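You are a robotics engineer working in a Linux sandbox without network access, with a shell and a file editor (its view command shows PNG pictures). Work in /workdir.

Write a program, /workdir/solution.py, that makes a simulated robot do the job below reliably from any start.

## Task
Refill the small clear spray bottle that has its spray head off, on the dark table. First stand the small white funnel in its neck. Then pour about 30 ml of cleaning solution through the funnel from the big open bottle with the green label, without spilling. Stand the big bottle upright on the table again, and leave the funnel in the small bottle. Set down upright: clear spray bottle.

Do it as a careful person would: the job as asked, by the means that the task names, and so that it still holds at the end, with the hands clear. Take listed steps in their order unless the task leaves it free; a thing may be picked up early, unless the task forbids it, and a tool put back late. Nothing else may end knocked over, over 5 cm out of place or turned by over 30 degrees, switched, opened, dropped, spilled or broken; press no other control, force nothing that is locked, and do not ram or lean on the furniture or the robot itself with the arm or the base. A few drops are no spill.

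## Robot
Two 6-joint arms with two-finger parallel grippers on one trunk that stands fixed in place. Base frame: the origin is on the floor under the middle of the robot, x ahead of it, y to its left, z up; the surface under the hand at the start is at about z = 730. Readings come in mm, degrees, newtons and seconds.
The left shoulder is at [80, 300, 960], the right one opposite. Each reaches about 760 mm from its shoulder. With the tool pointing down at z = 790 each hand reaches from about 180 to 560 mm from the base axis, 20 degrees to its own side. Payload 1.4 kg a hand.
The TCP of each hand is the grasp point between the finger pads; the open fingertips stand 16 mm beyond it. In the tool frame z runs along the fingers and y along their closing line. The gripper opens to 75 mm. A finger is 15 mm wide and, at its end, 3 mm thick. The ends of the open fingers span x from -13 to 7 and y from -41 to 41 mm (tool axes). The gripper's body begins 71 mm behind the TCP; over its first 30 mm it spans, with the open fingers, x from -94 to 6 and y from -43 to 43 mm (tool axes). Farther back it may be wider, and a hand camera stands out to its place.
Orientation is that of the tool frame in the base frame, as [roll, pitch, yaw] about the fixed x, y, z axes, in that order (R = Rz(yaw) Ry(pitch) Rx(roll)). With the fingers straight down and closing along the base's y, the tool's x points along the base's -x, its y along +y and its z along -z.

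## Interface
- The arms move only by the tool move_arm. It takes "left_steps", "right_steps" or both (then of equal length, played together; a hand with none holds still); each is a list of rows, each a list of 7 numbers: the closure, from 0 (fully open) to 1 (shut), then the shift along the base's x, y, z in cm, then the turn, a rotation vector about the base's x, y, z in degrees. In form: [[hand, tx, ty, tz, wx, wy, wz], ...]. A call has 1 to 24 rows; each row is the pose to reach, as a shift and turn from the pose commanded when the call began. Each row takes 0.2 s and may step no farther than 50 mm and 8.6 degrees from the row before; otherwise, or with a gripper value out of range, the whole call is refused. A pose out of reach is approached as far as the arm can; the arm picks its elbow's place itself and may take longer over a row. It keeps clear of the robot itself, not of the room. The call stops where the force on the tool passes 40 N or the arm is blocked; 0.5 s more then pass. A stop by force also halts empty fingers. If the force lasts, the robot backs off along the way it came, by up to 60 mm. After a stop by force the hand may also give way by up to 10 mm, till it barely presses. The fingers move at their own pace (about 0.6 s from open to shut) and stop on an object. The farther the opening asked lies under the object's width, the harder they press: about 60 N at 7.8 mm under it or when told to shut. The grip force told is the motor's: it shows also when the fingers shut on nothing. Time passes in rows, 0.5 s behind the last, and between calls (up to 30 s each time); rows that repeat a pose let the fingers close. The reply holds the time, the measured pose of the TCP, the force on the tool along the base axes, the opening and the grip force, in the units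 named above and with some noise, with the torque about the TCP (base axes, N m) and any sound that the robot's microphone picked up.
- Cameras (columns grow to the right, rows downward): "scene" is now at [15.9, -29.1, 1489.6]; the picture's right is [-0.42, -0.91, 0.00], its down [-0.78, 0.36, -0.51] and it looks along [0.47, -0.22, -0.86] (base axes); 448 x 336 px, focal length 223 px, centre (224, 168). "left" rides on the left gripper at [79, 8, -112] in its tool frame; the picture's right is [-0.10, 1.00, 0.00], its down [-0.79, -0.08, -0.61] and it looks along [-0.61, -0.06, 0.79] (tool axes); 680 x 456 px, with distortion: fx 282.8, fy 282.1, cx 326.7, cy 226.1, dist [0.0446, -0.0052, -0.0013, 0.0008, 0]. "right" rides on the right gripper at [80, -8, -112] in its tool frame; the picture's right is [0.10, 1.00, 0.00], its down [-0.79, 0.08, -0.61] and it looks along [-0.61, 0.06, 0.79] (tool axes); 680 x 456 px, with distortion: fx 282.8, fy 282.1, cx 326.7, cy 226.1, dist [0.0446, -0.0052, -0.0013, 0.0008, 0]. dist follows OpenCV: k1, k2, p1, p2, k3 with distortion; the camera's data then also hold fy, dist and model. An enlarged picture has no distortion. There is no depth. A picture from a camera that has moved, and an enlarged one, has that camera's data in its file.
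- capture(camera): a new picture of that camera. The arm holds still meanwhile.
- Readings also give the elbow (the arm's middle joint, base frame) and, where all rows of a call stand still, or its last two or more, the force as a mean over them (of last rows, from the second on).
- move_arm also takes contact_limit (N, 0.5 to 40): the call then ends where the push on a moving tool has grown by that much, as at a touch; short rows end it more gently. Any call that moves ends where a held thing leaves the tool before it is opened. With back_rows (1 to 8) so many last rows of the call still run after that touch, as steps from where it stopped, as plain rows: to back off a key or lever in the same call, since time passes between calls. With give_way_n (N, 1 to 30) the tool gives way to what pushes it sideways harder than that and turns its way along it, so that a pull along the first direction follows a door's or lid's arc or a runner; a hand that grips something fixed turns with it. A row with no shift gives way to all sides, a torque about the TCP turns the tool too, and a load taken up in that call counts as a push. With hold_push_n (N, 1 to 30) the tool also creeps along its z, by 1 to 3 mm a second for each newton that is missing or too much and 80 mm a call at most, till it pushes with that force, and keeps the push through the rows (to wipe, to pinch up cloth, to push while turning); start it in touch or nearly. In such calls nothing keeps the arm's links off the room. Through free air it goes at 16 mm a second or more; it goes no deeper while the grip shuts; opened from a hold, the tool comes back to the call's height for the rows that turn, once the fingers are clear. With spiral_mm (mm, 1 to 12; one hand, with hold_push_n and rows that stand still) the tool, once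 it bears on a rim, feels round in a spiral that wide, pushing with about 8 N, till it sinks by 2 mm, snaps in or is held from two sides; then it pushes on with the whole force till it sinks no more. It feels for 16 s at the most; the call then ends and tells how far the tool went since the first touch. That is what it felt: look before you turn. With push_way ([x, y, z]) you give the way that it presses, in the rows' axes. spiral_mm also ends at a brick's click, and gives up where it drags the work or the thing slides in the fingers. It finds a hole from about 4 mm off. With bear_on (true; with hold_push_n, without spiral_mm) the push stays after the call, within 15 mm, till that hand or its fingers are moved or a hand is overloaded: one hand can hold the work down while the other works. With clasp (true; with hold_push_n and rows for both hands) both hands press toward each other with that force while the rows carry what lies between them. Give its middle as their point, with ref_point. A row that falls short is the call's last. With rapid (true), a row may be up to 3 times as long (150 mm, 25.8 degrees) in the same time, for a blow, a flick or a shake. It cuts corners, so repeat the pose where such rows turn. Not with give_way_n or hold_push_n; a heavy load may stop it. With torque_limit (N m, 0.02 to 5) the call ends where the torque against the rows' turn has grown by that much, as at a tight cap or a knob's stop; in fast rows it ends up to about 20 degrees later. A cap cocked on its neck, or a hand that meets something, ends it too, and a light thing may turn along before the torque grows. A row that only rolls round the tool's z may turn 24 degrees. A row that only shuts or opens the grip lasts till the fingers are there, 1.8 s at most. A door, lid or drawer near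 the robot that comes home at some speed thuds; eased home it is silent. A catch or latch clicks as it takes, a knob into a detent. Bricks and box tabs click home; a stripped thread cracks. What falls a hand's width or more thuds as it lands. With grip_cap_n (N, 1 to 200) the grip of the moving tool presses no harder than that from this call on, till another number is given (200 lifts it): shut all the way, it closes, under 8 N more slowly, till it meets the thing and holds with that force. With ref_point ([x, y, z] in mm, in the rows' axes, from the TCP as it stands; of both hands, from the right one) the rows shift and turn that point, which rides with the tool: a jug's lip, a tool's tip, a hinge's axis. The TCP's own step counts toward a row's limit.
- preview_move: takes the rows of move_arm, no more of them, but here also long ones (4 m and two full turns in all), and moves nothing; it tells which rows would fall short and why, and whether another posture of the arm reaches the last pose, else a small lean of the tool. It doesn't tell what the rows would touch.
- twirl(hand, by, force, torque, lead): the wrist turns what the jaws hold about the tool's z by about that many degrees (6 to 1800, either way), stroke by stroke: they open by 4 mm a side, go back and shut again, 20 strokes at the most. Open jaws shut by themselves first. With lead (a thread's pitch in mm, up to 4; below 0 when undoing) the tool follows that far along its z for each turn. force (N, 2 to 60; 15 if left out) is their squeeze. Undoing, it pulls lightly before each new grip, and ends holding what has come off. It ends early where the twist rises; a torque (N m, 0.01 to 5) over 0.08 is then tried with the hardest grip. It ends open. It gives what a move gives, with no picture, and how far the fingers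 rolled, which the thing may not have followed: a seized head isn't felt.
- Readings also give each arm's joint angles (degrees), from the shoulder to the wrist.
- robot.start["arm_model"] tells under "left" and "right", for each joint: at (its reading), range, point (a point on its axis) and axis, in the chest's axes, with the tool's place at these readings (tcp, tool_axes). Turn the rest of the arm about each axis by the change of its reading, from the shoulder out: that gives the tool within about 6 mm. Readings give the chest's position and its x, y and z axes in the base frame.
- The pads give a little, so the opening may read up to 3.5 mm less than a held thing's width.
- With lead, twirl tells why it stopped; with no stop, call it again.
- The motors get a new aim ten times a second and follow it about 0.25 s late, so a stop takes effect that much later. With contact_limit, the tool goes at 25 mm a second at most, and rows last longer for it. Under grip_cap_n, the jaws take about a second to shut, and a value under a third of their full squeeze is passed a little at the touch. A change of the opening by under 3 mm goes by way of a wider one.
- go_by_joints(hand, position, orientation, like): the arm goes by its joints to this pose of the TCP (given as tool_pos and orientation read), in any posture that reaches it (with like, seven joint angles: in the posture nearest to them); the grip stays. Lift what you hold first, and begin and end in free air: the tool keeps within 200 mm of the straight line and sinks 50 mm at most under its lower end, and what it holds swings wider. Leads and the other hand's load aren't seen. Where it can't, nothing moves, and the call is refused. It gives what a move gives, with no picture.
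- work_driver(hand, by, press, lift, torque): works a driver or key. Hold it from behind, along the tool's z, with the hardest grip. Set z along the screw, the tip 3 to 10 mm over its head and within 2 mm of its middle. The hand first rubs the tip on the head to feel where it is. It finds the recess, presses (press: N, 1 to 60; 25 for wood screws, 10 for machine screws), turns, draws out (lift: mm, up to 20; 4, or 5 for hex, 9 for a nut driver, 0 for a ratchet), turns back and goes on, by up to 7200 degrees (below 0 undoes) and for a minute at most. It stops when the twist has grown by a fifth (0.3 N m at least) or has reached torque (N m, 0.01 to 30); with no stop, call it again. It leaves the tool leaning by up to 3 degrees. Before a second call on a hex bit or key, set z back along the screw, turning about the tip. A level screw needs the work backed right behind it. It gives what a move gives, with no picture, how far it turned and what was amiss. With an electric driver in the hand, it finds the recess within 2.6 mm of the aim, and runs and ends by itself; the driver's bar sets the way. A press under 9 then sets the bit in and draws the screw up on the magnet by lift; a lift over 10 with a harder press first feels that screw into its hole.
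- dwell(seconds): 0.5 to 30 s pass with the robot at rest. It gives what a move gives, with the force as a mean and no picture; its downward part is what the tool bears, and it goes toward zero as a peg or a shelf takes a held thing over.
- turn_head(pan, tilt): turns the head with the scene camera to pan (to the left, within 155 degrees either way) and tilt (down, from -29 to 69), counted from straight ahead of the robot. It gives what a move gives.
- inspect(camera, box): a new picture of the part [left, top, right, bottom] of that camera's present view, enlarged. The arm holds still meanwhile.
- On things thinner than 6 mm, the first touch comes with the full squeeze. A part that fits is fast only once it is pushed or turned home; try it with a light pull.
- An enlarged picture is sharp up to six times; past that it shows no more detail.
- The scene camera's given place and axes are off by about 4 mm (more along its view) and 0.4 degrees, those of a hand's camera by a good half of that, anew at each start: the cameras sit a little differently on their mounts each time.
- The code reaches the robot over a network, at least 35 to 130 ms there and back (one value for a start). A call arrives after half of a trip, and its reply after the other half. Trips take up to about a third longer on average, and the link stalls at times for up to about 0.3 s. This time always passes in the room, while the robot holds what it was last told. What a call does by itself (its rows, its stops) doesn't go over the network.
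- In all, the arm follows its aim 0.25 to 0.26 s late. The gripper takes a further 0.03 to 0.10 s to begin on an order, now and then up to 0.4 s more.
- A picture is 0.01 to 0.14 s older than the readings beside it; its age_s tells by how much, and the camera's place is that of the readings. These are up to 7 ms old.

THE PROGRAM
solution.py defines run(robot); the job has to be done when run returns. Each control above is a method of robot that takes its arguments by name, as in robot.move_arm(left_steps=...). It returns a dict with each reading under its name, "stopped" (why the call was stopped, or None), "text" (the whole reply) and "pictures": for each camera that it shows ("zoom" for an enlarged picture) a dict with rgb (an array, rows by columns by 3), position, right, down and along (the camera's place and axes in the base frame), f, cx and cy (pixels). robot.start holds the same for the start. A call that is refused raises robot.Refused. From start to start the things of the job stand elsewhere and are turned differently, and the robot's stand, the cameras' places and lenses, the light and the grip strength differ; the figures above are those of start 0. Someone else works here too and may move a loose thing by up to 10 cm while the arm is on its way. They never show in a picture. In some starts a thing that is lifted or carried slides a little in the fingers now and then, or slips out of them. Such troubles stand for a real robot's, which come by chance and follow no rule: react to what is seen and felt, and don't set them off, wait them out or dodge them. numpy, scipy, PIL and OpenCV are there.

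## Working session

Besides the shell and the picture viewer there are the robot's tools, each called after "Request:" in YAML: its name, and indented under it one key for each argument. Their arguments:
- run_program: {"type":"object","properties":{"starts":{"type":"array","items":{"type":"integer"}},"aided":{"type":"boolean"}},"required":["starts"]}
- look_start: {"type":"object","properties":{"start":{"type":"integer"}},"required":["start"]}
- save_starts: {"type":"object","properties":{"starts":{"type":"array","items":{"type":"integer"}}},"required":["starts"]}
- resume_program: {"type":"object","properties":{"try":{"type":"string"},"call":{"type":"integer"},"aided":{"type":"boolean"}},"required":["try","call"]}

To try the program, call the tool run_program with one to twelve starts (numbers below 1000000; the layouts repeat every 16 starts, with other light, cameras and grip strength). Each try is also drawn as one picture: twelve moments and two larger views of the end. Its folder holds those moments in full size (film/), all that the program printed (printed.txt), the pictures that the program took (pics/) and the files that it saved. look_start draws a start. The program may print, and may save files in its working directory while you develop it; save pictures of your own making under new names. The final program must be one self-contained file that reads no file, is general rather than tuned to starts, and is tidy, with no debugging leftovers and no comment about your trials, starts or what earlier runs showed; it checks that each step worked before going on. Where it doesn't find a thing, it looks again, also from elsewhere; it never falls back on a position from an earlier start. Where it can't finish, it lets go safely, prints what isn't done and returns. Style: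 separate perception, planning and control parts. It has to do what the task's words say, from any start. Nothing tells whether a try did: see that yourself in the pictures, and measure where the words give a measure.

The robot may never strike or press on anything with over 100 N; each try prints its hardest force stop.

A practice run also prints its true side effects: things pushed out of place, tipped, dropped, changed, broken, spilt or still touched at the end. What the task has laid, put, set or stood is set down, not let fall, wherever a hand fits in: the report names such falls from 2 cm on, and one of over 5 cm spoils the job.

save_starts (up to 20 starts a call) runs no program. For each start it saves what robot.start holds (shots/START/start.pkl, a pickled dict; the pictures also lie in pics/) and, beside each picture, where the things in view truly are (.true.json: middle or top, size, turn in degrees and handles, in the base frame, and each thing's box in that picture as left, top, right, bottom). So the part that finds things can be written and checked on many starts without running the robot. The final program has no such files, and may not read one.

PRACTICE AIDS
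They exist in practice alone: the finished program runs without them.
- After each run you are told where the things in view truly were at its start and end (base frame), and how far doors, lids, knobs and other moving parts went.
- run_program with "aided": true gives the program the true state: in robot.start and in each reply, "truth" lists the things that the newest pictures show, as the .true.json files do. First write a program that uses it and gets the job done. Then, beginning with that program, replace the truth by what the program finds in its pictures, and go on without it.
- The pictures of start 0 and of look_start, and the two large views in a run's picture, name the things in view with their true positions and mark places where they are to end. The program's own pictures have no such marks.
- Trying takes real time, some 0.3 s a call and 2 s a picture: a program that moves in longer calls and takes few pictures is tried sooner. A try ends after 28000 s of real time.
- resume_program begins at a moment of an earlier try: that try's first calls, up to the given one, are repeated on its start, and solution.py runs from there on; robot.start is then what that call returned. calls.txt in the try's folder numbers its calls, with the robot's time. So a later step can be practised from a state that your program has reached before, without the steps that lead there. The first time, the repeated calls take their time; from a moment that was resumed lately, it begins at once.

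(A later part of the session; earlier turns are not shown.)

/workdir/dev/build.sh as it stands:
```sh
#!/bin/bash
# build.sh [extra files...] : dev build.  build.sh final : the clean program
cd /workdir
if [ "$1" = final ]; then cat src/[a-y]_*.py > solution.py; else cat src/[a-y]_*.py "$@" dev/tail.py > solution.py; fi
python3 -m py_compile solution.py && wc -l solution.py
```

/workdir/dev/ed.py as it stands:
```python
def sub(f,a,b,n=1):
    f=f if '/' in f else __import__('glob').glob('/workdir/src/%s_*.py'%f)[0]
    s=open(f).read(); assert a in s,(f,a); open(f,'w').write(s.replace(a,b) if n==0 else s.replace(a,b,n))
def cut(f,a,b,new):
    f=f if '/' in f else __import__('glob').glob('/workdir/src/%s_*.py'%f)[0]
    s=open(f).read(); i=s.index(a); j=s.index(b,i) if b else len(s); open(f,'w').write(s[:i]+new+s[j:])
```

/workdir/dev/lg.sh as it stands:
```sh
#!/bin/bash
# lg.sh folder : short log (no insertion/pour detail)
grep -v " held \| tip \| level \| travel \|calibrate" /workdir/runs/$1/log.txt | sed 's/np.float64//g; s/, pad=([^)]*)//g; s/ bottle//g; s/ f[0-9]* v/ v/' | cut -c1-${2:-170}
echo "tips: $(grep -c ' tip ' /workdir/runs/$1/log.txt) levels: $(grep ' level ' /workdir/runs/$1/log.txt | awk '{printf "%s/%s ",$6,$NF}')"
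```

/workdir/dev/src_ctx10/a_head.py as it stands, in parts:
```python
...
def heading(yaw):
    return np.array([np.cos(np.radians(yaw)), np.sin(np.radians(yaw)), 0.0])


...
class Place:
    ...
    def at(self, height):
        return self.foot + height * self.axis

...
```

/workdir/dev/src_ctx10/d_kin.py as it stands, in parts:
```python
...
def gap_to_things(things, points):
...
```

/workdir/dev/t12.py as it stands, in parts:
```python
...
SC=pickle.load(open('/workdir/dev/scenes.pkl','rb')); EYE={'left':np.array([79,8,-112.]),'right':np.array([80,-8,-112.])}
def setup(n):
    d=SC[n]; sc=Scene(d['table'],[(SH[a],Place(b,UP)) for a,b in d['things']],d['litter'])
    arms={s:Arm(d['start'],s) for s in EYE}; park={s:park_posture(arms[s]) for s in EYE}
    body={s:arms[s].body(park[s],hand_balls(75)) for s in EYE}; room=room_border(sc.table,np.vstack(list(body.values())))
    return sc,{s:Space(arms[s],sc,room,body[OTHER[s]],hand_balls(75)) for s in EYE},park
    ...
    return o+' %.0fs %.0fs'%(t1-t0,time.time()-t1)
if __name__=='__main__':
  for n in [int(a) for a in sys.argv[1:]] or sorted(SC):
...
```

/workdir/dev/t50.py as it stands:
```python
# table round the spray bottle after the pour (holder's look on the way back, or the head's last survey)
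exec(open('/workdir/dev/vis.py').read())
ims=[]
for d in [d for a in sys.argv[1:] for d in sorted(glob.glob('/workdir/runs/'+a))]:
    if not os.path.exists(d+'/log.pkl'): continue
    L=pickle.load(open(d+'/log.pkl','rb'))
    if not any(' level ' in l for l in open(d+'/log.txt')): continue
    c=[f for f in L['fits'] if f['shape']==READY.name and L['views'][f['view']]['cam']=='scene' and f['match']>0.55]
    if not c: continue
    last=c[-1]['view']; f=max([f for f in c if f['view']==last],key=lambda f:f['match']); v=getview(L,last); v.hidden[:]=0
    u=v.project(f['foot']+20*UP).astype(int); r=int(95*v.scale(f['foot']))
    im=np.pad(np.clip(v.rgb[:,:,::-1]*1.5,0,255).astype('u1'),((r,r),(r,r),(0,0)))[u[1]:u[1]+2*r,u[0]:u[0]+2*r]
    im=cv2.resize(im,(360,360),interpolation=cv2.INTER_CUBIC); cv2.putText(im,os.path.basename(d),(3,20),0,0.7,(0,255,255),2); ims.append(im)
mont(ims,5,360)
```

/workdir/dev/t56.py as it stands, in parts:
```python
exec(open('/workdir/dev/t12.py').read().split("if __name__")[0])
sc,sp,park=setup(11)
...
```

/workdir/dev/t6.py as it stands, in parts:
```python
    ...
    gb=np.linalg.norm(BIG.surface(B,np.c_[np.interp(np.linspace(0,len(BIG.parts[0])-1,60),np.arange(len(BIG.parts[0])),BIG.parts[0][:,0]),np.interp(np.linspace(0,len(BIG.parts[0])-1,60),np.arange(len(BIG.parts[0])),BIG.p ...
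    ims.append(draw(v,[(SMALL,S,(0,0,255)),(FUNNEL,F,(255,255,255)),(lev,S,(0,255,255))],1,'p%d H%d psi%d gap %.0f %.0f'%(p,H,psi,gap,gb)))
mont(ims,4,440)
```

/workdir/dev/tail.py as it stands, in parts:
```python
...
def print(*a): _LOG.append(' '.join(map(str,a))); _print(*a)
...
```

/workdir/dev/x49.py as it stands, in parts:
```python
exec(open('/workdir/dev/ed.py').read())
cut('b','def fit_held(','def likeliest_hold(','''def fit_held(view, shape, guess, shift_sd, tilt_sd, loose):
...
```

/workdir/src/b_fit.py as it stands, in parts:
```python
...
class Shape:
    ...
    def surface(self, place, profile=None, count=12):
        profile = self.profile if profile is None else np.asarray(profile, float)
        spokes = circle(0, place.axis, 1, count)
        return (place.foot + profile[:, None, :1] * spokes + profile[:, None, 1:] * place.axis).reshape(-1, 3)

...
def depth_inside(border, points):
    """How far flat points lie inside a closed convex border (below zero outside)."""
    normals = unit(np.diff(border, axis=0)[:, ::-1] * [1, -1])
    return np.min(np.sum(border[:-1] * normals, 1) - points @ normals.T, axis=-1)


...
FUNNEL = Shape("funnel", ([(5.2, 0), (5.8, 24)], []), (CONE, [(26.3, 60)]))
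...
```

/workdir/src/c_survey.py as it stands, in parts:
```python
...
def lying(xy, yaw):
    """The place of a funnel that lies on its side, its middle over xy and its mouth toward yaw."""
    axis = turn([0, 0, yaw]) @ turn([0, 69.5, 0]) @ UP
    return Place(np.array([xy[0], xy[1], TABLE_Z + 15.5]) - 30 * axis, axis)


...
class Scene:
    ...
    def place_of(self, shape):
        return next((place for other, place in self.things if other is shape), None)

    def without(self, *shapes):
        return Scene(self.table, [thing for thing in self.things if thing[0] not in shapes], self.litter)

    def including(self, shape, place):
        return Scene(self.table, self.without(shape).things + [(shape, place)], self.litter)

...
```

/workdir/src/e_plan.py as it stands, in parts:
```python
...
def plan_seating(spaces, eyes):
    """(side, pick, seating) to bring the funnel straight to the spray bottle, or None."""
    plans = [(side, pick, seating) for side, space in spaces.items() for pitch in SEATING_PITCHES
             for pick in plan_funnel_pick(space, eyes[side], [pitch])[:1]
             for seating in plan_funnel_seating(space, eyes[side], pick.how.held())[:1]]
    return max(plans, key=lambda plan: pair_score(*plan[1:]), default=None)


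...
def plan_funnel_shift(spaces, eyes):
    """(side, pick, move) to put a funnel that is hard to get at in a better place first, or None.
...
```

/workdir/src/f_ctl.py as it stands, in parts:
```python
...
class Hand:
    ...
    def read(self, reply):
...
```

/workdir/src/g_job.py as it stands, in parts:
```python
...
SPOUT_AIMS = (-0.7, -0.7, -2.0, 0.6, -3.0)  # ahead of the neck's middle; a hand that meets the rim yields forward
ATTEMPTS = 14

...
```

```bash
cd /workdir; python3 dev/t45.py 40 | head -10; python3 dev/t50.py '040_start*'; for s in 144 146; do echo == $s; dev/lg.sh 040_start$s 190 | grep -v "sight right solution"; done
```

```text
040_start144 9 along 0..9  side 1..4  height 34..40  tilt err 0.1 [('33', '74')] ['-15']
040_start145 9 along -1..7  side -2..-0  height 31..37  tilt err -1.6 [('33', '74')] ['15']
040_start146 10 along -7..2  side 5..8  height 27..33  tilt err 4.5 [('17', '108')] ['15']
040_start147 8 along 0..7  side 0..3  height 34..43  tilt err -4.0 [('25', '78')] ['28']
040_start148 10 along -5..4  side -1..4  height 36..41  tilt err 0.6 [('17', '108')] ['-15']
040_start149 10 along -4..5  side 1..3  height 35..41  tilt err 0.8 [('25', '78')] ['-28']
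040_start150 9 along -3..7  side 2..4  height 31..37  tilt err 1.1 [('33', '100')] ['15']
040_start151 7 along -3..5  side 1..3  height 32..40  tilt err -1.9 [('33', '74')] ['-15']
040_start155 8 along 0..8  side 3..4  height 34..40  tilt err -0.2 [('25', '110')] ['-45']
040_start159 9 along -9..1  side -6..-3  height 36..41  tilt err 2.2 [('25', '100')] ['-15']
== 144
  6.4 #10 v2 survey [('spray', [318.0, -71.0]), ('solution', [584.0, -88.0]), ('capped', [476.0, -173.0]), ('capped', [419.0, -181.0]), ('funnel', [413.0, -71.0])]
  6.4 #10 v2 plan ['right', '27 Grip(yaw=(30), pitch=70, height=57.0)', '28 45']
 34.0 #14 v4 sight right funnel [417.3 -62.6 733. ] [-1.6 -0.6] s1.00 m0.98 F[412, -72, 760] t0
Trouble: the funnel isn't where it was.
 45.2 #27 v8 survey [('spray', [318.0, -71.0]), ('capped', [476.0, -173.0]), ('funnel', [552.0, -80.0]), ('solution', [584.0, -88.0]), ('capped', [419.0, -181.0])]
 45.2 #27 v8 plan None
 45.2 #27 v8 plan None
Trouble: no hand can bring the funnel to the spray.
 77.1 #35 v10 survey [('spray', [318.0, -71.0]), ('capped', [476.0, -173.0]), ('funnel', [552.0, -80.0]), ('solution', [584.0, -88.0]), ('capped', [419.0, -181.0])]
 77.1 #35 v10 plan None
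 77.1 #35 v10 plan None
Trouble: no hand can bring the funnel to the spray.
108.9 #43 v12 survey [('spray', [318.0, -71.0]), ('capped', [476.0, -173.0]), ('funnel', [552.0, -80.0]), ('solution', [584.0, -88.0]), ('capped', [419.0, -181.0])]
108.9 #43 v12 plan None
108.9 #43 v12 plan ['right', '-34 Grip(yaw=(-9.016223765833473), pitch=130, height=57.0)', '8 (array([-33.8,  80.2,   0. ]), (-30))']
144.2 #45 v13 sight right funnel [553.8 -71.  736.8] [-52.2  -3.7] s1.00 m0.81 F[523, -81, 745] t70
146.8 #47 v14 sight right funnel [554.4 -74.3 736.3] [-52.6  -3.6] s1.00 m0.88 F[523, -81, 745] t70
148.8 #49 v15 sight right funnel [553.5 -75.7 738.5] [-53.7  -2.9] s1.00 m0.99 F[523, -81, 745] t70
150.7 #51 v16 sight right funnel [551.9 -73.4 740. ] [-54.2  -3.2] s1.00 m0.96 F[523, -81, 745] t70
152.2 #53 v17 sight right funnel [552.  -73.1 741.3] [-54.3  -3. ] s1.00 m0.96 F[523, -81, 745] t70
153.7 #55 v18 sight right funnel [551.8 -72.8 741.4] [-54.3  -3.1] s1.00 m0.95 F[523, -81, 745] t70
155.2 #57 v19 sight right funnel [552.8 -73.6 741.9] [-54.3  -2.9] s1.00 m0.96 F[523, -81, 745] t70
156.7 #59 v20 sight right funnel [553.5 -74.6 741.9] [-54.3  -2.9] s1.00 m0.93 F[523, -81, 745] t70
165.1 #64 v21 move origin 8 (array([-33.8,  80.2,   0. ]), np.int64(-30))
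187.0 #83 v25 survey [('spray', [318.0, -71.0]), ('solution', [584.0, -88.0]), ('capped', [476.0, -173.0]), ('funnel', [524.0, -9.0]), ('capped', [419.0, -181.0])]
187.0 #83 v25 plan ['right', '6 Grip(yaw=(157.68471746800955), pitch=55, height=57.0)', '27 60']
227.4 #86 v26 sight right funnel [518.8   6.  735.7] [-50.8  17.7] s1.00 m0.94 F[496, 1, 745] t70
229.9 #88 v27 sight right funnel [520.3   1.9 736.6] [-50.7  18. ] s1.00 m0.94 F[496, 1, 745] t70
232.0 #90 v28 sight right funnel [520.1   1.3 737. ] [-50.8  18. ] s1.00 m0.95 F[496, 1, 745] t70
233.7 #92 v29 sight right funnel [519.9   1.  737.3] [-50.7  17.9] s1.00 m0.94 F[496, 1, 745] t70
285.8 #136 v45 survey [('solution', [584.0, -88.0]), ('capped', [476.0, -173.0]), ('spray with the funnel', [319.0, -71.0]), ('capped', [419.0, -181.0])]
285.8 #136 v45 plan ['right', '24 Grip(yaw=(-15), pitch=33, height=74)', '24 Pour(yaw=(-60), skew=-15)', '28 (Pose(p=array([377.9, 179.9, 904.3]), R=array([[ 0.2,  1. , -0.2],\n       [ 0.6,
323.8 #139 v46 sight left spray with the funnel [309.4 -73.4 733.3] [1.1 0.6] s1.00 m0.93 (rigid 0.64 cone 0.93 body 0.84) S[318, -72, 777] t0
364.2 #165 v57 rim [319.9 -66.7 861.6] [-1.3 -1.7] F[318, -72, 828] t1 centre-rim [-38.8  64.1  31.2]
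364.2 #166 v58 sight left spray with the funnel [309.  -74.3 732.9] [1.2 0.6] s1.00 m0.90 (rigid 0.83 cone 0.90 body 0.84) S[318, -72, 777] t0
399.8 #215 v89 move origin 28 (array([0., 0., 0.]), 0)
435.6 #236 v93 survey [('solution', [586.0, -87.0]), ('capped', [476.0, -173.0]), ('capped', [419.0, -181.0]), ('spray with the funnel', [318.0, -71.0]), ('capped', [748.0, 810.0])]
Done: the funnel stands in the spray, which holds about 32 ml.
tips: 13 levels: 0.0/t71 0.0/t72 0.0/t73 0.0/t74 0.0/t75 0.0/t77 0.0/t77 -0.25/t79 -0.75/t79 6.0/t80 12.5/t81 17.5/t82 25.75/t83 31.75/t83 34.5/t74 
== 146
  6.3 #13 v2 survey [('solution', [774.0, -292.0]), ('spray', [418.0, -88.0]), ('capped', [529.0, -164.0]), ('funnel', [272.0, 15.0]), ('capped', [584.0, -155.0])]
  6.3 #13 v2 plan ['right', '27 Grip(yaw=(75), pitch=70, height=57.0)', '28 30']
 36.5 #17 v4 sight right funnel [275.8  17.5 728. ] [1.1 2.2] s1.00 m0.97 F[274, 26, 760] t0
Trouble: the funnel isn't where it was.
 48.6 #33 v8 survey [('spray', [417.0, -88.0]), ('solution', [774.0, -292.0]), ('capped', [528.0, -164.0]), ('capped', [584.0, -155.0]), ('funnel', [155.0, 46.0])]
 48.6 #33 v8 plan ['right', '0 Grip(yaw=(-15.361860202302893), pitch=55, height=57.0)', '28 30']
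 83.8 #35 v9 sight right funnel [152.8  48.6 745.8] [ 53.3 -11.3] s1.00 m0.93 F[185, 50, 746] t69
 86.1 #37 v10 sight right funnel [156.   50.7 745.8] [ 53.3 -11.4] s1.00 m0.96 F[185, 50, 746] t69
 87.8 #39 v11 sight right funnel [157.   51.3 745.4] [ 53.2 -11.4] s1.00 m0.94 F[185, 50, 746] t69
 89.5 #41 v12 sight right funnel [157.9  51.9 744.9] [ 53.2 -11.5] s1.00 m0.95 F[185, 50, 746] t69
139.3 #87 v28 survey [('solution', [774.0, -292.0]), ('capped', [528.0, -164.0]), ('spray with the funnel', [417.0, -88.0]), ('capped', [584.0, -155.0])]
139.3 #87 v28 plan ['right', '17 Grip(yaw=(0), pitch=17, height=108)', '24 Pour(yaw=(60), skew=15)', '29 (Pose(p=array([318.2,  67.7, 875.5]), R=array([[-0.3,  0.9,  0.4],\n       [ 0.6,  0.
174.2 #89 v29 sight left spray with the funnel [421.9 -86.  741.1] [-0.   2.3] s1.00 m0.85 (rigid 0.77 cone 0.65 body 0.85) S[422, -76, 777] t0
200.5 #103 v35    go err [ -1.4   0.8 -11.9] [-0.4  0.6  0. ]
223.0 #116 v41 rim [420.1 -82.4 854.2] [2.4 2.3] F[422, -76, 828] t2 centre-rim [-38.4 -63.3  36.7]
223.0 #117 v42 sight left spray with the funnel [421.8 -84.9 741.2] [0.4 1.3] s1.00 m0.91 (rigid 0.71 cone 0.91 body 0.79) S[422, -76, 777] t0
263.9 #175 v79 move origin 18 (array([-12.,  -0.,   0.]), 0)
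280.3 #180 v80    go err [-19.   -1.3   2.7] [-0.2 -0.  -0. ]
Trouble: the right arm can't reach [ 783. -278.  833.].
280.3 #182 v82 move origin -1 (array([-25.,  -0.,   0.]), 0)
292.2 #185 v83    go err [-3.3 -0.6  8.6] [ 0.  -0.7 -0.1]
294.9 #187 v84    go err [-7.9 -0.4  0.4] [-0.   0.7  0.1]
296.9 #188 v84    go err [-3.9  0.1  8.2] [ 0.  -0.2 -0. ]
304.5 #191 v84    go err [-5.  -0.  -6.5] [-0.1  0.8 -0.1]
315.0 #204 v86 survey [('solution', [725.0, -293.0]), ('capped', [528.0, -164.0]), ('capped', [584.0, -155.0]), ('spray with the funnel', [416.0, -88.0])]
Done: the funnel stands in the spray, which holds about 34 ml.
tips: 13 levels: 0.0/t70 0.0/t71 0.0/t72 0.0/t73 0.0/t74 0.0/t75 0.0/t76 0.0/t77 0.0/t78 0.0/t78 5.75/t80 7.75/t81 13.5/t81 20.5/t82 24.25/t82 26.25/t83 33.25/t83 36.75/t75 
```

View /workdir/dev/m.png

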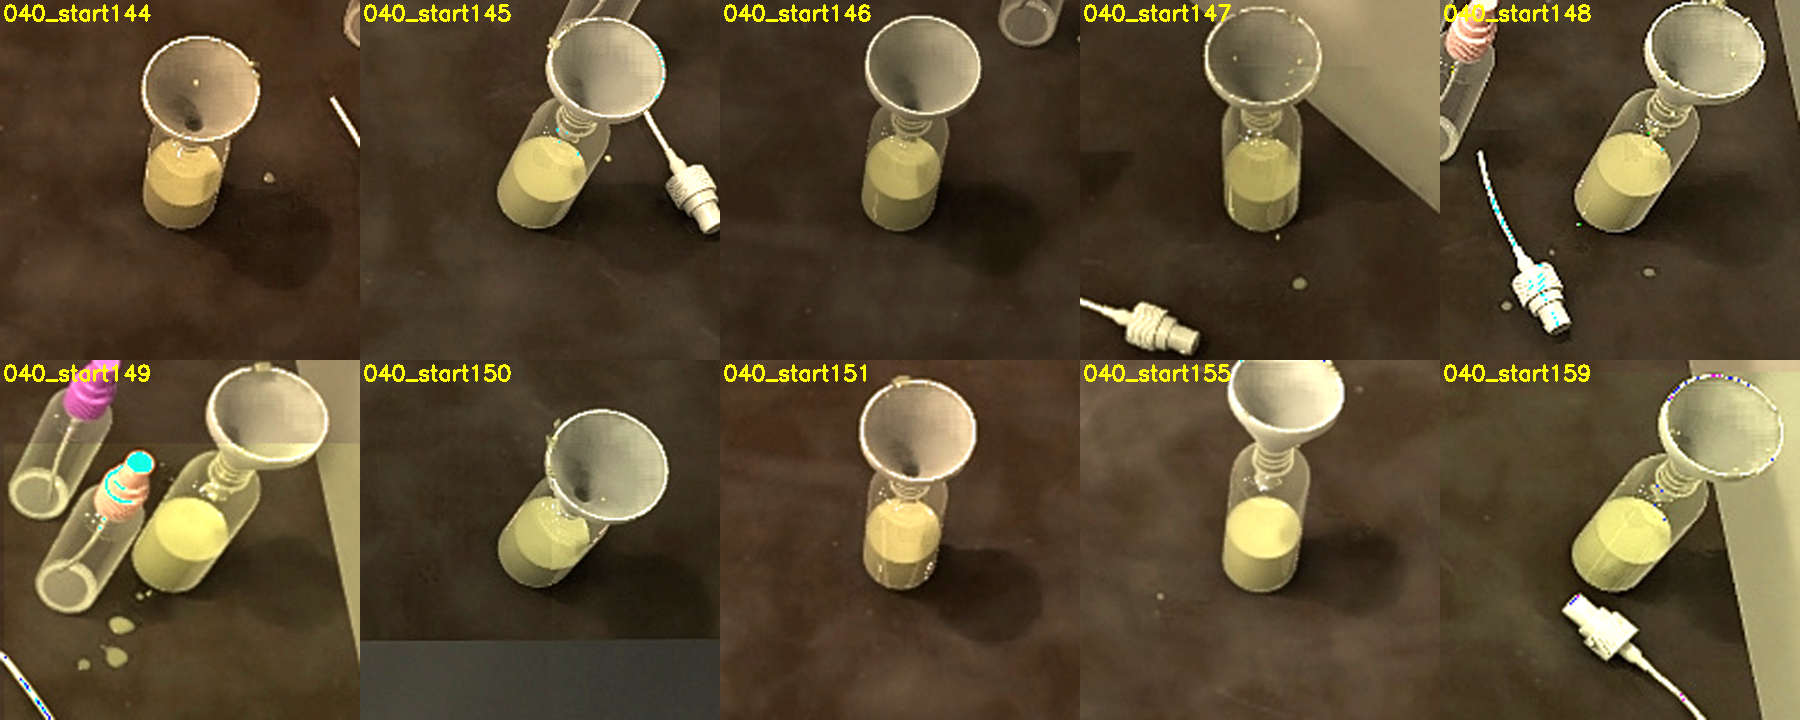

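```bash
cd /workdir && nproc; cat dev/tr.py | head -20; python3 dev/tr.py 40:144 12 19; python3 dev/tr.py 40:146 15 22; python3 dev/tr.py 39:143 14 21; grep -l "lying" dev/t*.py; grep -n "" runs/040_start146/log.txt | tail -22 | cut -c1-200
```

```text
2
# tr.py run:start call0 call1 : truth of F,S,B over calls
exec(open('/workdir/dev/vis.py').read())
L=loadlog(sys.argv[1]); N={'small white funnel':'F','white-topped spray bottle':'S','solution bottle':'B'}
for i,(n,k,r) in enumerate(L['calls']):
    if int(sys.argv[2])<=i<=int(sys.argv[3]) and n=='inspect':
        print(i+1,k['camera'],' '.join('%s%s t%d'%(N[t['name']],[int(x) for x in t['centre']],t['tilt']) for t in r.get('truth',[]) if t['name'] in N))
14 right F[412, -72, 760] t0 S[318, -72, 777] t0 B[583, -88, 808] t0
16 right F[523, -81, 745] t70 S[318, -72, 777] t0 B[583, -88, 808] t0
17 right F[523, -81, 745] t70 S[318, -72, 777] t0 B[583, -88, 808] t0
17 right F[274, 26, 760] t0 S[422, -76, 777] t0 B[780, -278, 808] t0
19 right F[186, 50, 746] t68 S[422, -76, 777] t0 B[780, -278, 808] t0
20 right F[185, 50, 746] t69 S[422, -76, 777] t0 B[780, -278, 808] t0
16 right F[373, -209, 760] t0 S[409, -364, 777] t0 B[740, -258, 808] t0
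18 right F[487, -188, 746] t69 S[409, -364, 777] t0 B[740, -258, 808] t0
19 right F[487, -188, 746] t69 S[409, -364, 777] t0 B[740, -258, 808] t0
dev/t18.py
dev/t25.py
dev/t30.py
dev/t31.py
97:252.5 #169 f371 v77 level 33.25 B[374, -146, 887] t83
98:257.9 #172 f371 v78 level 36.75 B[374, -141, 887] t75
99:263.9 #175 f374 v79 held [24.8 -0.1  7.4] [-52.9   0.3 -22.1] s0.61 m0.80 open 61.2 52.9 | at [ 470.6 -174.9  914. ] t56.3 B[464, -172, 913] t53
100:263.9 #175 f374 v79 move origin 18 (array([-12.,  -0.,   0.]), 0)
101:274.0 #177 f374 v79 travel right [ 711.5 -292.1  973.9] lag [ 0.  -0.3  0.2  0.8  0.  -0.1]
102:274.0 #178 f377 v80 held [26.2  0.1  9.2] [-51.1   0.1 -25.8] s0.66 m0.66 open 61.2 53.0 | at [ 709.6 -291.9  945.9] t3.4 B[703, -290, 954] t7
103:280.3 #180 f377 v80    go err [-19.   -1.3   2.7] [-0.2 -0.  -0. ]
104:280.3 #181 f391 v81 held [24.1 -0.9  9. ] [-49.1   0.4 -29.5] s0.52 m0.29 open 61.2 52.0 | at [ 758.2 -282.5  842.3] t3.9 B[749, -283, 846] t3
105:Trouble: the right arm can't reach [ 783. -278.  833.].
106:280.3 #182 f396 v82 held [24.2 -0.9  9. ] [-49.1   0.4 -29.6] s0.59 m0.63 open 61.2 52.0 | at [ 758.1 -282.5  842.3] t3.9 B[749, -283, 846] t3
107:280.3 #182 f396 v82 move origin -1 (array([-25.,  -0.,   0.]), 0)
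108:286.1 #183 f396 v82 travel right [ 694.6 -291.1  985.5] lag [ 0.1 -0.7  0.8 -0.9  0.3 -0.4]
109:286.1 #184 f409 v83 held [24.7 -0.4 10.7] [-49.7   0.6 -28.5] s0.56 m0.52 open 61.2 52.2 | at [ 691.4 -291.6  958.5] t0.8 B[684, -289, 965] t3
110:292.2 #185 f409 v83    go err [-3.3 -0.6  8.6] [ 0.  -0.7 -0.1]
111:292.2 #186 f425 v84 held [24.5 -0.9  9.3] [-49.2   0.4 -29.4] s0.56 m0.33 open 61.2 52.1 | at [ 747.1 -281.2  847.2] t4.9 B[738, -281, 851] t5
112:294.9 #187 f425 v84    go err [-7.9 -0.4  0.4] [-0.   0.7  0.1]
113:296.9 #188 f425 v84    go err [-3.9  0.1  8.2] [ 0.  -0.2 -0. ]
114:304.5 #191 f425 v84    go err [-5.  -0.  -6.5] [-0.1  0.8 -0.1]
115:309.7 #192 f425 v84 travel right [ 223.2 -294.  1088.9] lag [ 0.6 -1.3  1.1 -0.7  0.3  0.5]
116:313.9 #193 f425 v84 travel left [ 223.7  296.4 1091.4] lag [-0.7 -0.3 -0.2  0.3 -0.3 -0.3]
117:315.0 #204 f453 v86 survey [('solution bottle', [725.0, -293.0]), ('capped bottle', [528.0, -164.0]), ('capped bottle', [584.0, -155.0]), ('spray bottle with the funnel', [416.0, -88.0])]
118:Done: the funnel stands in the spray bottle, which holds about 34 ml.
```

```bash
cd /workdir && cat > dev/t57.py <<'EOF'
# planners after the co-worker has moved the funnel (it topples): least gap needed
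exec(open('/workdir/dev/t12.py').read().split("if __name__")[0])
rng=np.random.default_rng(int(sys.argv[1]))
for k in range(int(sys.argv[2])):
    n=rng.choice(sorted(SC)); sc,sp,park=setup(n); f=sc.place_of(FUNNEL)
    for _ in range(100):
        way=rng.uniform(-180,180); spot=f.foot+rng.uniform(60,100)*heading(way)
        yaw=rng.uniform(-180,180); pl=lying((spot+28*heading(yaw))[:2],yaw)
        pts=FUNNEL.surface(pl)
        if depth_inside(sc.table,pts[:,:2]).min()>0 and gap_to_things(sc.without(FUNNEL).things,pts).min()>1 and (not len(sc.litter) or cKDTree(sc.litter).query(pts[:,:2])[0].min()>8): break
    sc=sc.including(FUNNEL,pl); t0=time.time(); out='NONE'
    for lg in (6,2,-2,-6):
        s={a:replace(b,scene=sc,least_gap=lg) for a,b in sp.items()}
        p=plan_seating(s,EYE)
        if p: out='lg%d direct %.0f %.0f'%(lg,p[1].score,p[2].score); break
        p=plan_funnel_shift(s,EYE)
        if p: out='lg%d shift %.0f p%d'%(lg,p[1].score,p[1].how.pitch); break
    print(n,pl.at(30)[:2].round(),round(yaw),'gap %.0f'%gap_to_things(sc.without(FUNNEL).things,pts).min(),out,'%.0fs'%(time.time()-t0),flush=True)
EOF
(OMP_NUM_THREADS=1 timeout 560 python3 dev/t57.py 1 40 > /tmp/a1.txt 2>&1 &) ; OMP_NUM_THREADS=1 timeout 560 python3 dev/t57.py 2 40 > /tmp/a2.txt 2>&1; sleep 3; cat /tmp/a1.txt /tmp/a2.txt | awk '{for(i=1;i<=NF;i++) if($i~/^(lg|NONE)/) print $i,$(i+1)}' | sed 's/NONE.*/NONE/' | sort | uniq -c; cat /tmp/a1.txt /tmp/a2.txt | grep -v "lg6"
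```

```text
      1 lg-2 direct
      1 lg-2 shift
      3 lg-6 shift
      2 lg2 direct
      3 lg2 shift
     21 lg6 direct
     49 lg6 shift
11 [647. -28.] -86 gap 43 lg-6 shift -38 p-30 7s
0 [ 395. -147.] 173 gap 11 lg2 shift -19 p130 8s
5 [ 450. -223.] -171 gap 24 lg2 shift -6 p110 9s
9 [257.  80.] 81 gap 309 lg2 direct -9 23 2s
1 [ 320. -266.] 170 gap 45 lg2 direct -9 20 2s
12 [365.  93.] -147 gap 79 lg-2 direct -8 26 3s
0 [ 456. -107.] 168 gap 40 lg2 shift -17 p150 7s
14 [ 547. -179.] -55 gap 7 lg-6 shift -24 p20 9s
5 [ 345. -209.] -16 gap 78 lg-2 shift -12 p20 7s
0 [299. -30.] -159 gap 8 lg-6 shift -19 p30 7s
```

```bash
cd /workdir && sed -i 's/^ATTEMPTS = 14/ATTEMPTS = 20/' src/g_job.py && cp -r src dev/src_ctx11 && dev/build.sh final && sed -n 1,109p solution.py && python3 -m pyflakes solution.py 2>&1 | head; grep -n "open(\|pickle\|truth\|dbg\|print(" solution.py; grep -n "#" solution.py | grep -v "====\|----" | cut -c1-190; awk 'length>140' solution.py | wc -l
```

```text
2009 solution.py
"""Stand the funnel in the open spray bottle and pour 30 ml of solution through it.

Units are millimetres and degrees; places are in the robot's base frame.
The file has four parts: perception, planning, control and the job itself.
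"""
from contextlib import suppress
from dataclasses import dataclass, replace
from itertools import chain

import cv2
import numpy as np
from scipy import ndimage
from scipy.spatial import cKDTree
from scipy.spatial.transform import Rotation

TABLE_Z = 730.0
UP = np.array([0.0, 0.0, 1.0])


def unit(v):
    v = np.asarray(v, float)
    return v / np.maximum(np.linalg.norm(v, axis=-1, keepdims=True), 1e-9)


def turn(vector):
    """Rotation matrix of a rotation vector."""
    return Rotation.from_rotvec(np.asarray(vector, float), degrees=True).as_matrix()


def turn_vector(matrix):
    return Rotation.from_matrix(matrix).as_rotvec(degrees=True)


def turn_between(a, b):
    """Rotation vector of the shortest turn that takes direction a to direction b."""
    return unit(np.cross(a, b)) * angle_between(a, b)


def angle_between(a, b):
    return float(np.degrees(np.arctan2(np.linalg.norm(np.cross(a, b)), np.dot(a, b))))


def heading(yaw):
    return np.array([np.cos(np.radians(yaw)), np.sin(np.radians(yaw)), 0.0])


def yaw_of(v):
    return float(np.degrees(np.arctan2(v[1], v[0])))


def across(axis):
    """Two unit vectors square to an axis and to each other."""
    first = unit(np.cross(axis, np.eye(3)[np.argmin(np.abs(axis))]))
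    return first, np.cross(axis, first)


@dataclass
class Pose:
    """A rigid frame: its origin and its axes (columns)."""
    p: np.ndarray
    R: np.ndarray

    def out(self, local):
        return np.asarray(local, float) @ self.R.T + self.p

    def into(self, point):
        return (np.asarray(point, float) - self.p) @ self.R

    def shifted(self, shift):
        return Pose(self.p + shift, self.R)

    def turned(self, vector, about):
        R = turn(vector)
        return Pose(about + R @ (self.p - about), R @ self.R)

    def near(self, other, distance, angle):
        return np.linalg.norm(self.p - other.p) < distance and np.linalg.norm(turn_vector(self.R @ other.R.T)) < angle

    def toward(self, other, part):
        return Pose(self.p + part * (other.p - self.p), turn(part * turn_vector(other.R @ self.R.T)) @ self.R)


@dataclass
class Place:
    """Where a round thing is: the middle of its foot and the way of its axis."""
    foot: np.ndarray
    axis: np.ndarray

    def at(self, height):
        return self.foot + height * self.axis

    @property
    def upright(self):
        return self.axis[2] > 0.9

    def out_of(self, frame):
        return Place(frame.out(self.foot), frame.R @ self.axis)

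    def into(self, frame):
        return Place(frame.into(self.foot), self.axis @ frame.R)


def standing(xy):
    return Place(np.array([xy[0], xy[1], TABLE_Z]), UP)


def tool_axes(yaw, pitch):
    """Axes of a tool that heads along yaw and points down by pitch, its fingers level."""
    return turn([0, 0, yaw]) @ turn([0, pitch - 90, 0]) @ np.diag([-1.0, 1.0, -1.0])
python3.13: No module named pyflakes
1749:            print(f"The {hand.load.shape.name} has slipped out of the fingers.")
1996:                print(f"Trouble: {trouble}.")
2006:        print(f"Done: the funnel stands in the spray bottle, which holds about {job.poured:.0f} ml.")
2009:        print(f"Not done: {'; '.join(job.undone()) or 'the end could not be checked'}.")
113:# Perception
275:SEAT = 68.0  # height of the funnel's tip in the spray bottle
283:FILLED_BOTTLE = Shape("filled bottle's body", (SMALL_BODY[0], []))  # liquid hides the rings of the foot
285:BIG_SIDES = Shape("solution bottle's sides", *BIG.parts, lowest=5.0)  # the foot is easily taken for the liquid's edge
286:LABEL = (15.5, 66.5)  # between these heights the solution bottle is green
497:PLACE_SD = np.array([5.0, 5.0, 2.0])  # how far a thing may seem off its spot for each degree of doubt
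527:        crosswise = sum(maps[(ways + aside) % len(EDGE_WAYS), v, u] for aside in (-5, 5))  # high in any busy pattern
648:    RADIUS, FLOOR, ML_PER_MM = 16.3, 3.5, 1.02  # of the bottle's inside
649:    FAINTEST = 0.028  # least change of the green-to-blue tint that counts as liquid
685:# Planning
691:ROOMY = 28.0  # clearance beyond which more is no better
692:LEAST_SLACK = 7.0  # an arm that is stretched farther swings and overshoots
696:# A finger from its tip to its root: z, lowest x and thickness in the tool frame.
1070:FUNNEL_APPROACH = ((80.0, 40.0), (30.0, 27.0), (10.0, 13.0), (0.0, 0.0))  # back along the fingers, and up
1071:SEATING_PITCHES = (70, 62, 80, 55, 48, 40)  # with steeper ones the funnel would hide the neck from the hand's camera
1158:BIG_HOLDS = ((25, 78), (33, 74), (18, 88), (25, 100), (33, 100), (25, 110), (17, 108), (10, 110))  # the hand's pitch, and its height
1200:    HEIGHTS = (80, 57, 44, 37, 31)  # of the lip over the funnel's rim
1201:    BEYOND = (-20, -5, 6, 8, 7)  # of the lip past the funnel's middle, as the first thin stream curls back under the lip
1275:# Control
1280:    attempts = 1  # how many of the job's attempts it uses up
1288:# How far each joint's command has to lead before friction lets the joint move,
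1289:# and how far the joint gives to a torque (degrees to the newton metre).
1292:SWINGS = (-50, -30, -14, 14, 30, 50)  # by which a held thing may have turned between the pads
1389:    uses: int = 0  # how often a step has been begun with this grip
1575:# The job
1579:FLOW = 3.6  # ml a second; a thinner stream may run down the bottle's outside
1580:THROW = 8.0  # by so much the lip is drawn back for a full stream
1581:AFTERFLOW = 1.7  # seconds of flow that follow the last look, on average
1584:SPOUT_AIMS = (-0.7, -0.7, -2.0, 0.6, -3.0)  # ahead of the neck's middle; a hand that meets the rim yields forward
1601:        self.doubt = 38.0  # how far the head and a hand may disagree on a place
1761:        with suppress(Trouble):  # the second hand may be in its way
1
```

```bash
cd /workdir && python3 - <<'EOF'
import ast,re
s=open('solution.py').read(); t=ast.parse(s)
names=set()
for n in ast.walk(t):
    if isinstance(n,(ast.FunctionDef,ast.ClassDef)): names.add(n.name)
for n in t.body:
    if isinstance(n,ast.Assign):
        for x in ast.walk(n.targets[0]):
            if isinstance(x,ast.Name): names.add(x.id)
print('unused:',[n for n in sorted(names) if len(re.findall(r'\b'+n+r'\b',s))<2])
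EOF
awk 'length>140 {print FILENAME": "FNR}' src/*.py
cat > /tmp/e6.py <<'EOF'
exec(open('/workdir/dev/ed.py').read())
sub('e','''BIG_HOLDS = ((25, 78), (33, 74), (18, 88), (25, 100), (33, 100), (25, 110), (17, 108), (10, 110))  # the hand's pitch, and its height
''','''BIG_HOLDS = ((25, 78), (33, 74), (18, 88), (25, 100), (33, 100), (25, 110), (17, 108), (10, 110))  # pitch and height
''')
EOF
python3 /tmp/e6.py; dev/build.sh final; md5sum solution.py
```

```text
unused: []
src/e_plan.py: 218
2009 solution.py
3fd0e887e3562b70118e84f89fb5c1b3  solution.py
```

Request:
run_program:
  starts: [160,161,162,163,164,165,166,167,168,169,170,171]
  aided: false

```text
start 160: the program ran to its end; ended at 237 s after 173 calls; force stops 0; side effects: none; picture: runs/041_start160/film.png
truly, at the start (base frame, mm): small white funnel middle [412.0, -72.0, 760.0], turned 173.0 degrees; white-topped spray bottle middle [318.0, -72.0, 777.0], turned -176.0 degrees; solution bottle middle [583.0, -88.0, 808.0], turned 130.0 degrees; dark table top [600.0, 292.0, 730.0], turned 180.0 degrees; pink spray button middle [419.0, -181.0, 837.0], slid to -0.0 (shut 0.0, open 5.0); pink spray head middle [419.0, -181.0, 805.0], turned -140.0 degrees; white spray button middle [280.0, -197.0, 740.0], slid to -0.0 (shut 0.0, open 5.0); white spray head middle [309.0, -184.0, 740.0], turned 115.0 degrees; purple spray button middle [476.0, -173.0, 837.0], slid to -0.0 (shut 0.0, open 5.0); purple spray head middle [476.0, -173.0, 805.0], turned -30.0 degrees; dip tube of the white head middle [356.0, -164.0, 736.0], turned to 0.1 degrees (shut -32.0, open 32.0); pink-topped spray bottle middle [419.0, -181.0, 776.0], turned -140.0 degrees; dip tube of the pink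 head middle [422.0, -179.0, 756.0], turned to -0.1 degrees (shut -32.0, open 32.0); purple-topped spray bottle middle [476.0, -173.0, 776.0], turned -30.0 degrees; dip tube of the purple head middle [472.0, -175.0, 756.0], turned to -0.1 degrees (shut -32.0, open 32.0); blue spray button middle [470.0, 650.0, 837.0], slid to -0.0 (shut 0.0, open 5.0)
truly, at the end (base frame, mm): small white funnel middle [318.0, -72.0, 828.0], turned 143.0 degrees; white-topped spray bottle middle [318.0, -72.0, 777.0], turned -176.0 degrees; solution bottle middle [586.0, -87.0, 808.0], turned 131.0 degrees; dark table top [600.0, 292.0, 730.0], turned 180.0 degrees; pink spray button middle [419.0, -181.0, 837.0], slid to -0.0 (shut 0.0, open 5.0); pink spray head middle [419.0, -181.0, 805.0], turned -140.0 degrees; white spray head middle [309.0, -184.0, 740.0], turned 115.0 degrees; purple spray button middle [476.0, -173.0, 837.0], slid to -0.0 (shut 0.0, open 5.0); purple spray head middle [476.0, -173.0, 805.0], turned -30.0 degrees; pink-topped spray bottle middle [419.0, -181.0, 776.0], turned -140.0 degrees; dip tube of the white head middle [356.0, -164.0, 736.0], turned to 0.1 degrees (shut -32.0, open 32.0); dip tube of the pink head middle [422.0, -179.0, 756.0], turned to -0.1 degrees (shut -32.0, open 32.0); purple-topped spray bottle middle [476.0, -173.0, 776.0], turned -30.0 degrees; dip tube of the purple head middle [472.0, -175.0, 756.0], turned to -0.1 degrees (shut -32.0, open 32.0)
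truly, parts that move: pink spray button slides from 0 (shut) to 5 (open) mm: -0 at the start, -0 to -0 on the way, -0 at the end; white spray button slides from 0 (shut) to 5 (open) mm: -0 at the start, -0 to -0 on the way, -0 at the end; purple spray button slides from 0 (shut) to 5 (open) mm: -0 at the start, -0 to -0 on the way, -0 at the end; dip tube of the white head turns from -32 (shut) to 32 (open) degrees: 0.1 at the start, 0.1 to 0.1 on the way, 0.1 at the end; dip tube of the pink head turns from -32 (shut) to 32 (open) degrees: -0.1 at the start, -0.1 to -0.1 on the way, -0.1 at the end; dip tube of the purple head turns from -32 (shut) to 32 (open) degrees: -0.1 at the start, -0.1 to -0.1 on the way, -0.1 at the end; blue spray button slides from 0 (shut) to 5 (open) mm: -0 at the start, -0 to -0 on the way, -0 at the end; flip lid of the solution bottle turns from 0 (shut) to 150 (open) degrees: -0 at the start, -0 to -0 on the way, -0 at the end
Done: the funnel stands in the spray bottle, which holds about 26 ml.

start 161: the program ran to its end; ended at 388 s after 230 calls; force stops 0; side effects: none; picture: runs/041_start161/film.png
truly, at the start (base frame, mm): small white funnel middle [311.0, -199.0, 760.0], turned 94.0 degrees; white-topped spray bottle middle [403.0, -244.0, 777.0], turned -152.0 degrees; solution bottle middle [678.0, -285.0, 808.0], turned -49.0 degrees; dark table top [600.0, 192.0, 730.0], turned -180.0 degrees; pink spray button middle [497.0, -281.0, 837.0], slid to -0.0 (shut 0.0, open 5.0); white spray button middle [385.0, -331.0, 741.0], slid to -0.0 (shut 0.0, open 5.0); pink spray head middle [497.0, -281.0, 805.0], turned -140.0 degrees; white spray head middle [415.0, -320.0, 740.0], turned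 -71.0 degrees; purple spray button middle [554.0, -273.0, 837.0], slid to -0.0 (shut 0.0, open 5.0); pink-topped spray bottle middle [497.0, -281.0, 776.0], turned -140.0 degrees; dip tube of the white head middle [464.0, -306.0, 737.0], turned to 0.0 degrees (shut -32.0, open 32.0); purple spray head middle [554.0, -273.0, 805.0], turned -30.0 degrees; blue spray button middle [470.0, 550.0, 837.0], slid to -0.0 (shut 0.0, open 5.0); dip tube of the pink head middle [500.0, -279.0, 756.0], turned to -0.1 degrees (shut -32.0, open 32.0); blue spray head middle [470.0, 550.0, 805.0], turned 0.0 degrees; purple-topped spray bottle middle [554.0, -273.0, 776.0], turned -30.0 degrees
truly, at the end (base frame, mm): small white funnel middle [403.0, -244.0, 828.0], turned 61.0 degrees; white-topped spray bottle middle [403.0, -244.0, 777.0], turned -152.0 degrees; solution bottle middle [672.0, -284.0, 808.0], turned -51.0 degrees; dark table top [600.0, 192.0, 730.0], turned -180.0 degrees; pink spray button middle [497.0, -281.0, 837.0], slid to -0.0 (shut 0.0, open 5.0); pink spray head middle [497.0, -281.0, 805.0], turned -140.0 degrees; white spray button middle [385.0, -331.0, 741.0], slid to -0.0 (shut 0.0, open 5.0); white spray head middle [415.0, -320.0, 740.0], turned -71.0 degrees; purple spray button middle [554.0, -273.0, 837.0], slid to -0.0 (shut 0.0, open 5.0); pink-topped spray bottle middle [497.0, -281.0, 776.0], turned -140.0 degrees; dip tube of the white head middle [464.0, -306.0, 737.0], turned to 0.0 degrees (shut -32.0, open 32.0); purple spray head middle [554.0, -273.0, 805.0], turned -30.0 degrees; dip tube of the pink head middle [500.0, -279.0, 756.0], turned to -0.1 degrees (shut -32.0, open 32.0); blue spray button middle [470.0, 550.0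, 837.0], slid to -0.0 (shut 0.0, open 5.0); blue spray head middle [470.0, 550.0, 805.0], turned 0.0 degrees
truly, parts that move: pink spray button slides from 0 (shut) to 5 (open) mm: -0 at the start, -0 to -0 on the way, -0 at the end; white spray button slides from 0 (shut) to 5 (open) mm: -0 at the start, -0 to -0 on the way, -0 at the end; purple spray button slides from 0 (shut) to 5 (open) mm: -0 at the start, -0 to -0 on the way, -0 at the end; dip tube of the white head turns from -32 (shut) to 32 (open) degrees: 0 at the start, 0 to 0 on the way, 0 at the end; blue spray button slides from 0 (shut) to 5 (open) mm: -0 at the start, -0 to -0 on the way, -0 at the end; dip tube of the pink head turns from -32 (shut) to 32 (open) degrees: -0.1 at the start, -0.1 to -0.1 on the way, -0.1 at the end; dip tube of the purple head turns from -32 (shut) to 32 (open) degrees: -0.1 at the start, -0.1 to -0.1 on the way, -0.1 at the end; flip lid of the solution bottle turns from 0 (shut) to 150 (open) degrees: -0 at the start, -0 to -0 on the way, -0 at the end
Trouble: stopped in row 7 (right hand): the held thing left the tool; the commanded pose is now the measured one.
The solution bottle has slipped out of the fingers.
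Trouble: stopped in row 7 (right hand): the held thing left the tool; the commanded pose is now the measured one.
The solution bottle has slipped out of the fingers.
Done: the funnel stands in the spray bottle, which holds about 31 ml.

start 162: the program ran to its end; ended at 349 s after 200 calls; force stops 0; side effects: none; picture: runs/041_start162/film.png
truly, at the start (base frame, mm): small white funnel middle [274.0, 26.0, 760.0], turned -159.0 degrees; white-topped spray bottle middle [422.0, -76.0, 777.0], turned -60.0 degrees; solution bottle middle [780.0, -278.0, 808.0], turned -113.0 degrees; dark table top [600.0, 242.0, 730.0], turned 180.0 degrees; pink spray button middle [533.0, -151.0, 837.0], slid to -0.0 (shut 0.0, open 5.0); white spray button middle [427.0, -219.0, 740.0], slid to -0.0 (shut 0.0, open 5.0); white spray head middle [457.0, -208.0, 740.0], turned 111.0 degrees; pink spray head middle [533.0, -151.0, 805.0], turned -140.0 degrees; blue spray button middle [470.0, 600.0, 837.0], slid to -0.0 (shut 0.0, open 5.0); blue spray head middle [470.0, 600.0, 805.0], turned 0.0 degrees; pink-topped spray bottle middle [533.0, -151.0, 776.0], turned -140.0 degrees; dip tube of the white head middle [504.0, -188.0, 736.0], turned to 0.4 degrees (shut -32.0, open 32.0); purple spray button middle [589.0, -142.0, 837.0], slid to -0.0 (shut 0.0, open 5.0); dip tube of the pink head middle [536.0, -149.0, 756.0], turned to -0.1 degrees (shut -32.0, open 32.0); purple spray head middle [589.0, -142.0, 805.0], turned -30.0 degrees; blue-topped spray bottle middle [470.0, 600.0, 776.0], turned 0.0 degrees
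truly, at the end (base frame, mm): small white funnel middle [422.0, -76.0, 828.0], turned -107.0 degrees; white-topped spray bottle middle [422.0, -76.0, 777.0], turned -60.0 degrees; solution bottle middle [752.0, -279.0, 808.0], turned -111.0 degrees; dark table top [600.0, 242.0, 730.0], turned 180.0 degrees; white spray button middle [427.0, -219.0, 740.0], slid to -0.0 (shut 0.0, open 5.0); white spray head middle [457.0, -208.0, 740.0], turned 111.0 degrees; pink spray button middle [533.0, -151.0, 837.0], slid to -0.0 (shut 0.0, open 5.0); pink spray head middle [533.0, -151.0, 805.0], turned -140.0 degrees
truly, parts that move: pink spray button slides from 0 (shut) to 5 (open) mm: -0 at the start, -0 to -0 on the way, -0 at the end; white spray button slides from 0 (shut) to 5 (open) mm: -0 at the start, -0 to -0 on the way, -0 at the end; blue spray button slides from 0 (shut) to 5 (open) mm: -0 at the start, -0 to -0 on the way, -0 at the end; dip tube of the white head turns from -32 (shut) to 32 (open) degrees: 0.4 at the start, 0.4 to 0.4 on the way, 0.4 at the end; purple spray button slides from 0 (shut) to 5 (open) mm: -0 at the start, -0 to -0 on the way, -0 at the end; dip tube of the pink head turns from -32 (shut) to 32 (open) degrees: -0.1 at the start, -0.1 to -0.1 on the way, -0.1 at the end; dip tube of the purple head turns from -32 (shut) to 32 (open) degrees: -0.1 at the start, -0.1 to -0.1 on the way, -0.1 at the end; flip lid of the solution bottle turns from 0 (shut) to 150 (open) degrees: -0 at the start, -0 to -0 on the way, -0 at the end
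Trouble: the funnel isn't where it was.
Done: the funnel stands in the spray bottle, which holds about 29 ml.

start 163: the program ran to its end; ended at 311 s after 224 calls; force stops 0; side effects: none; picture: runs/041_start163/film.png
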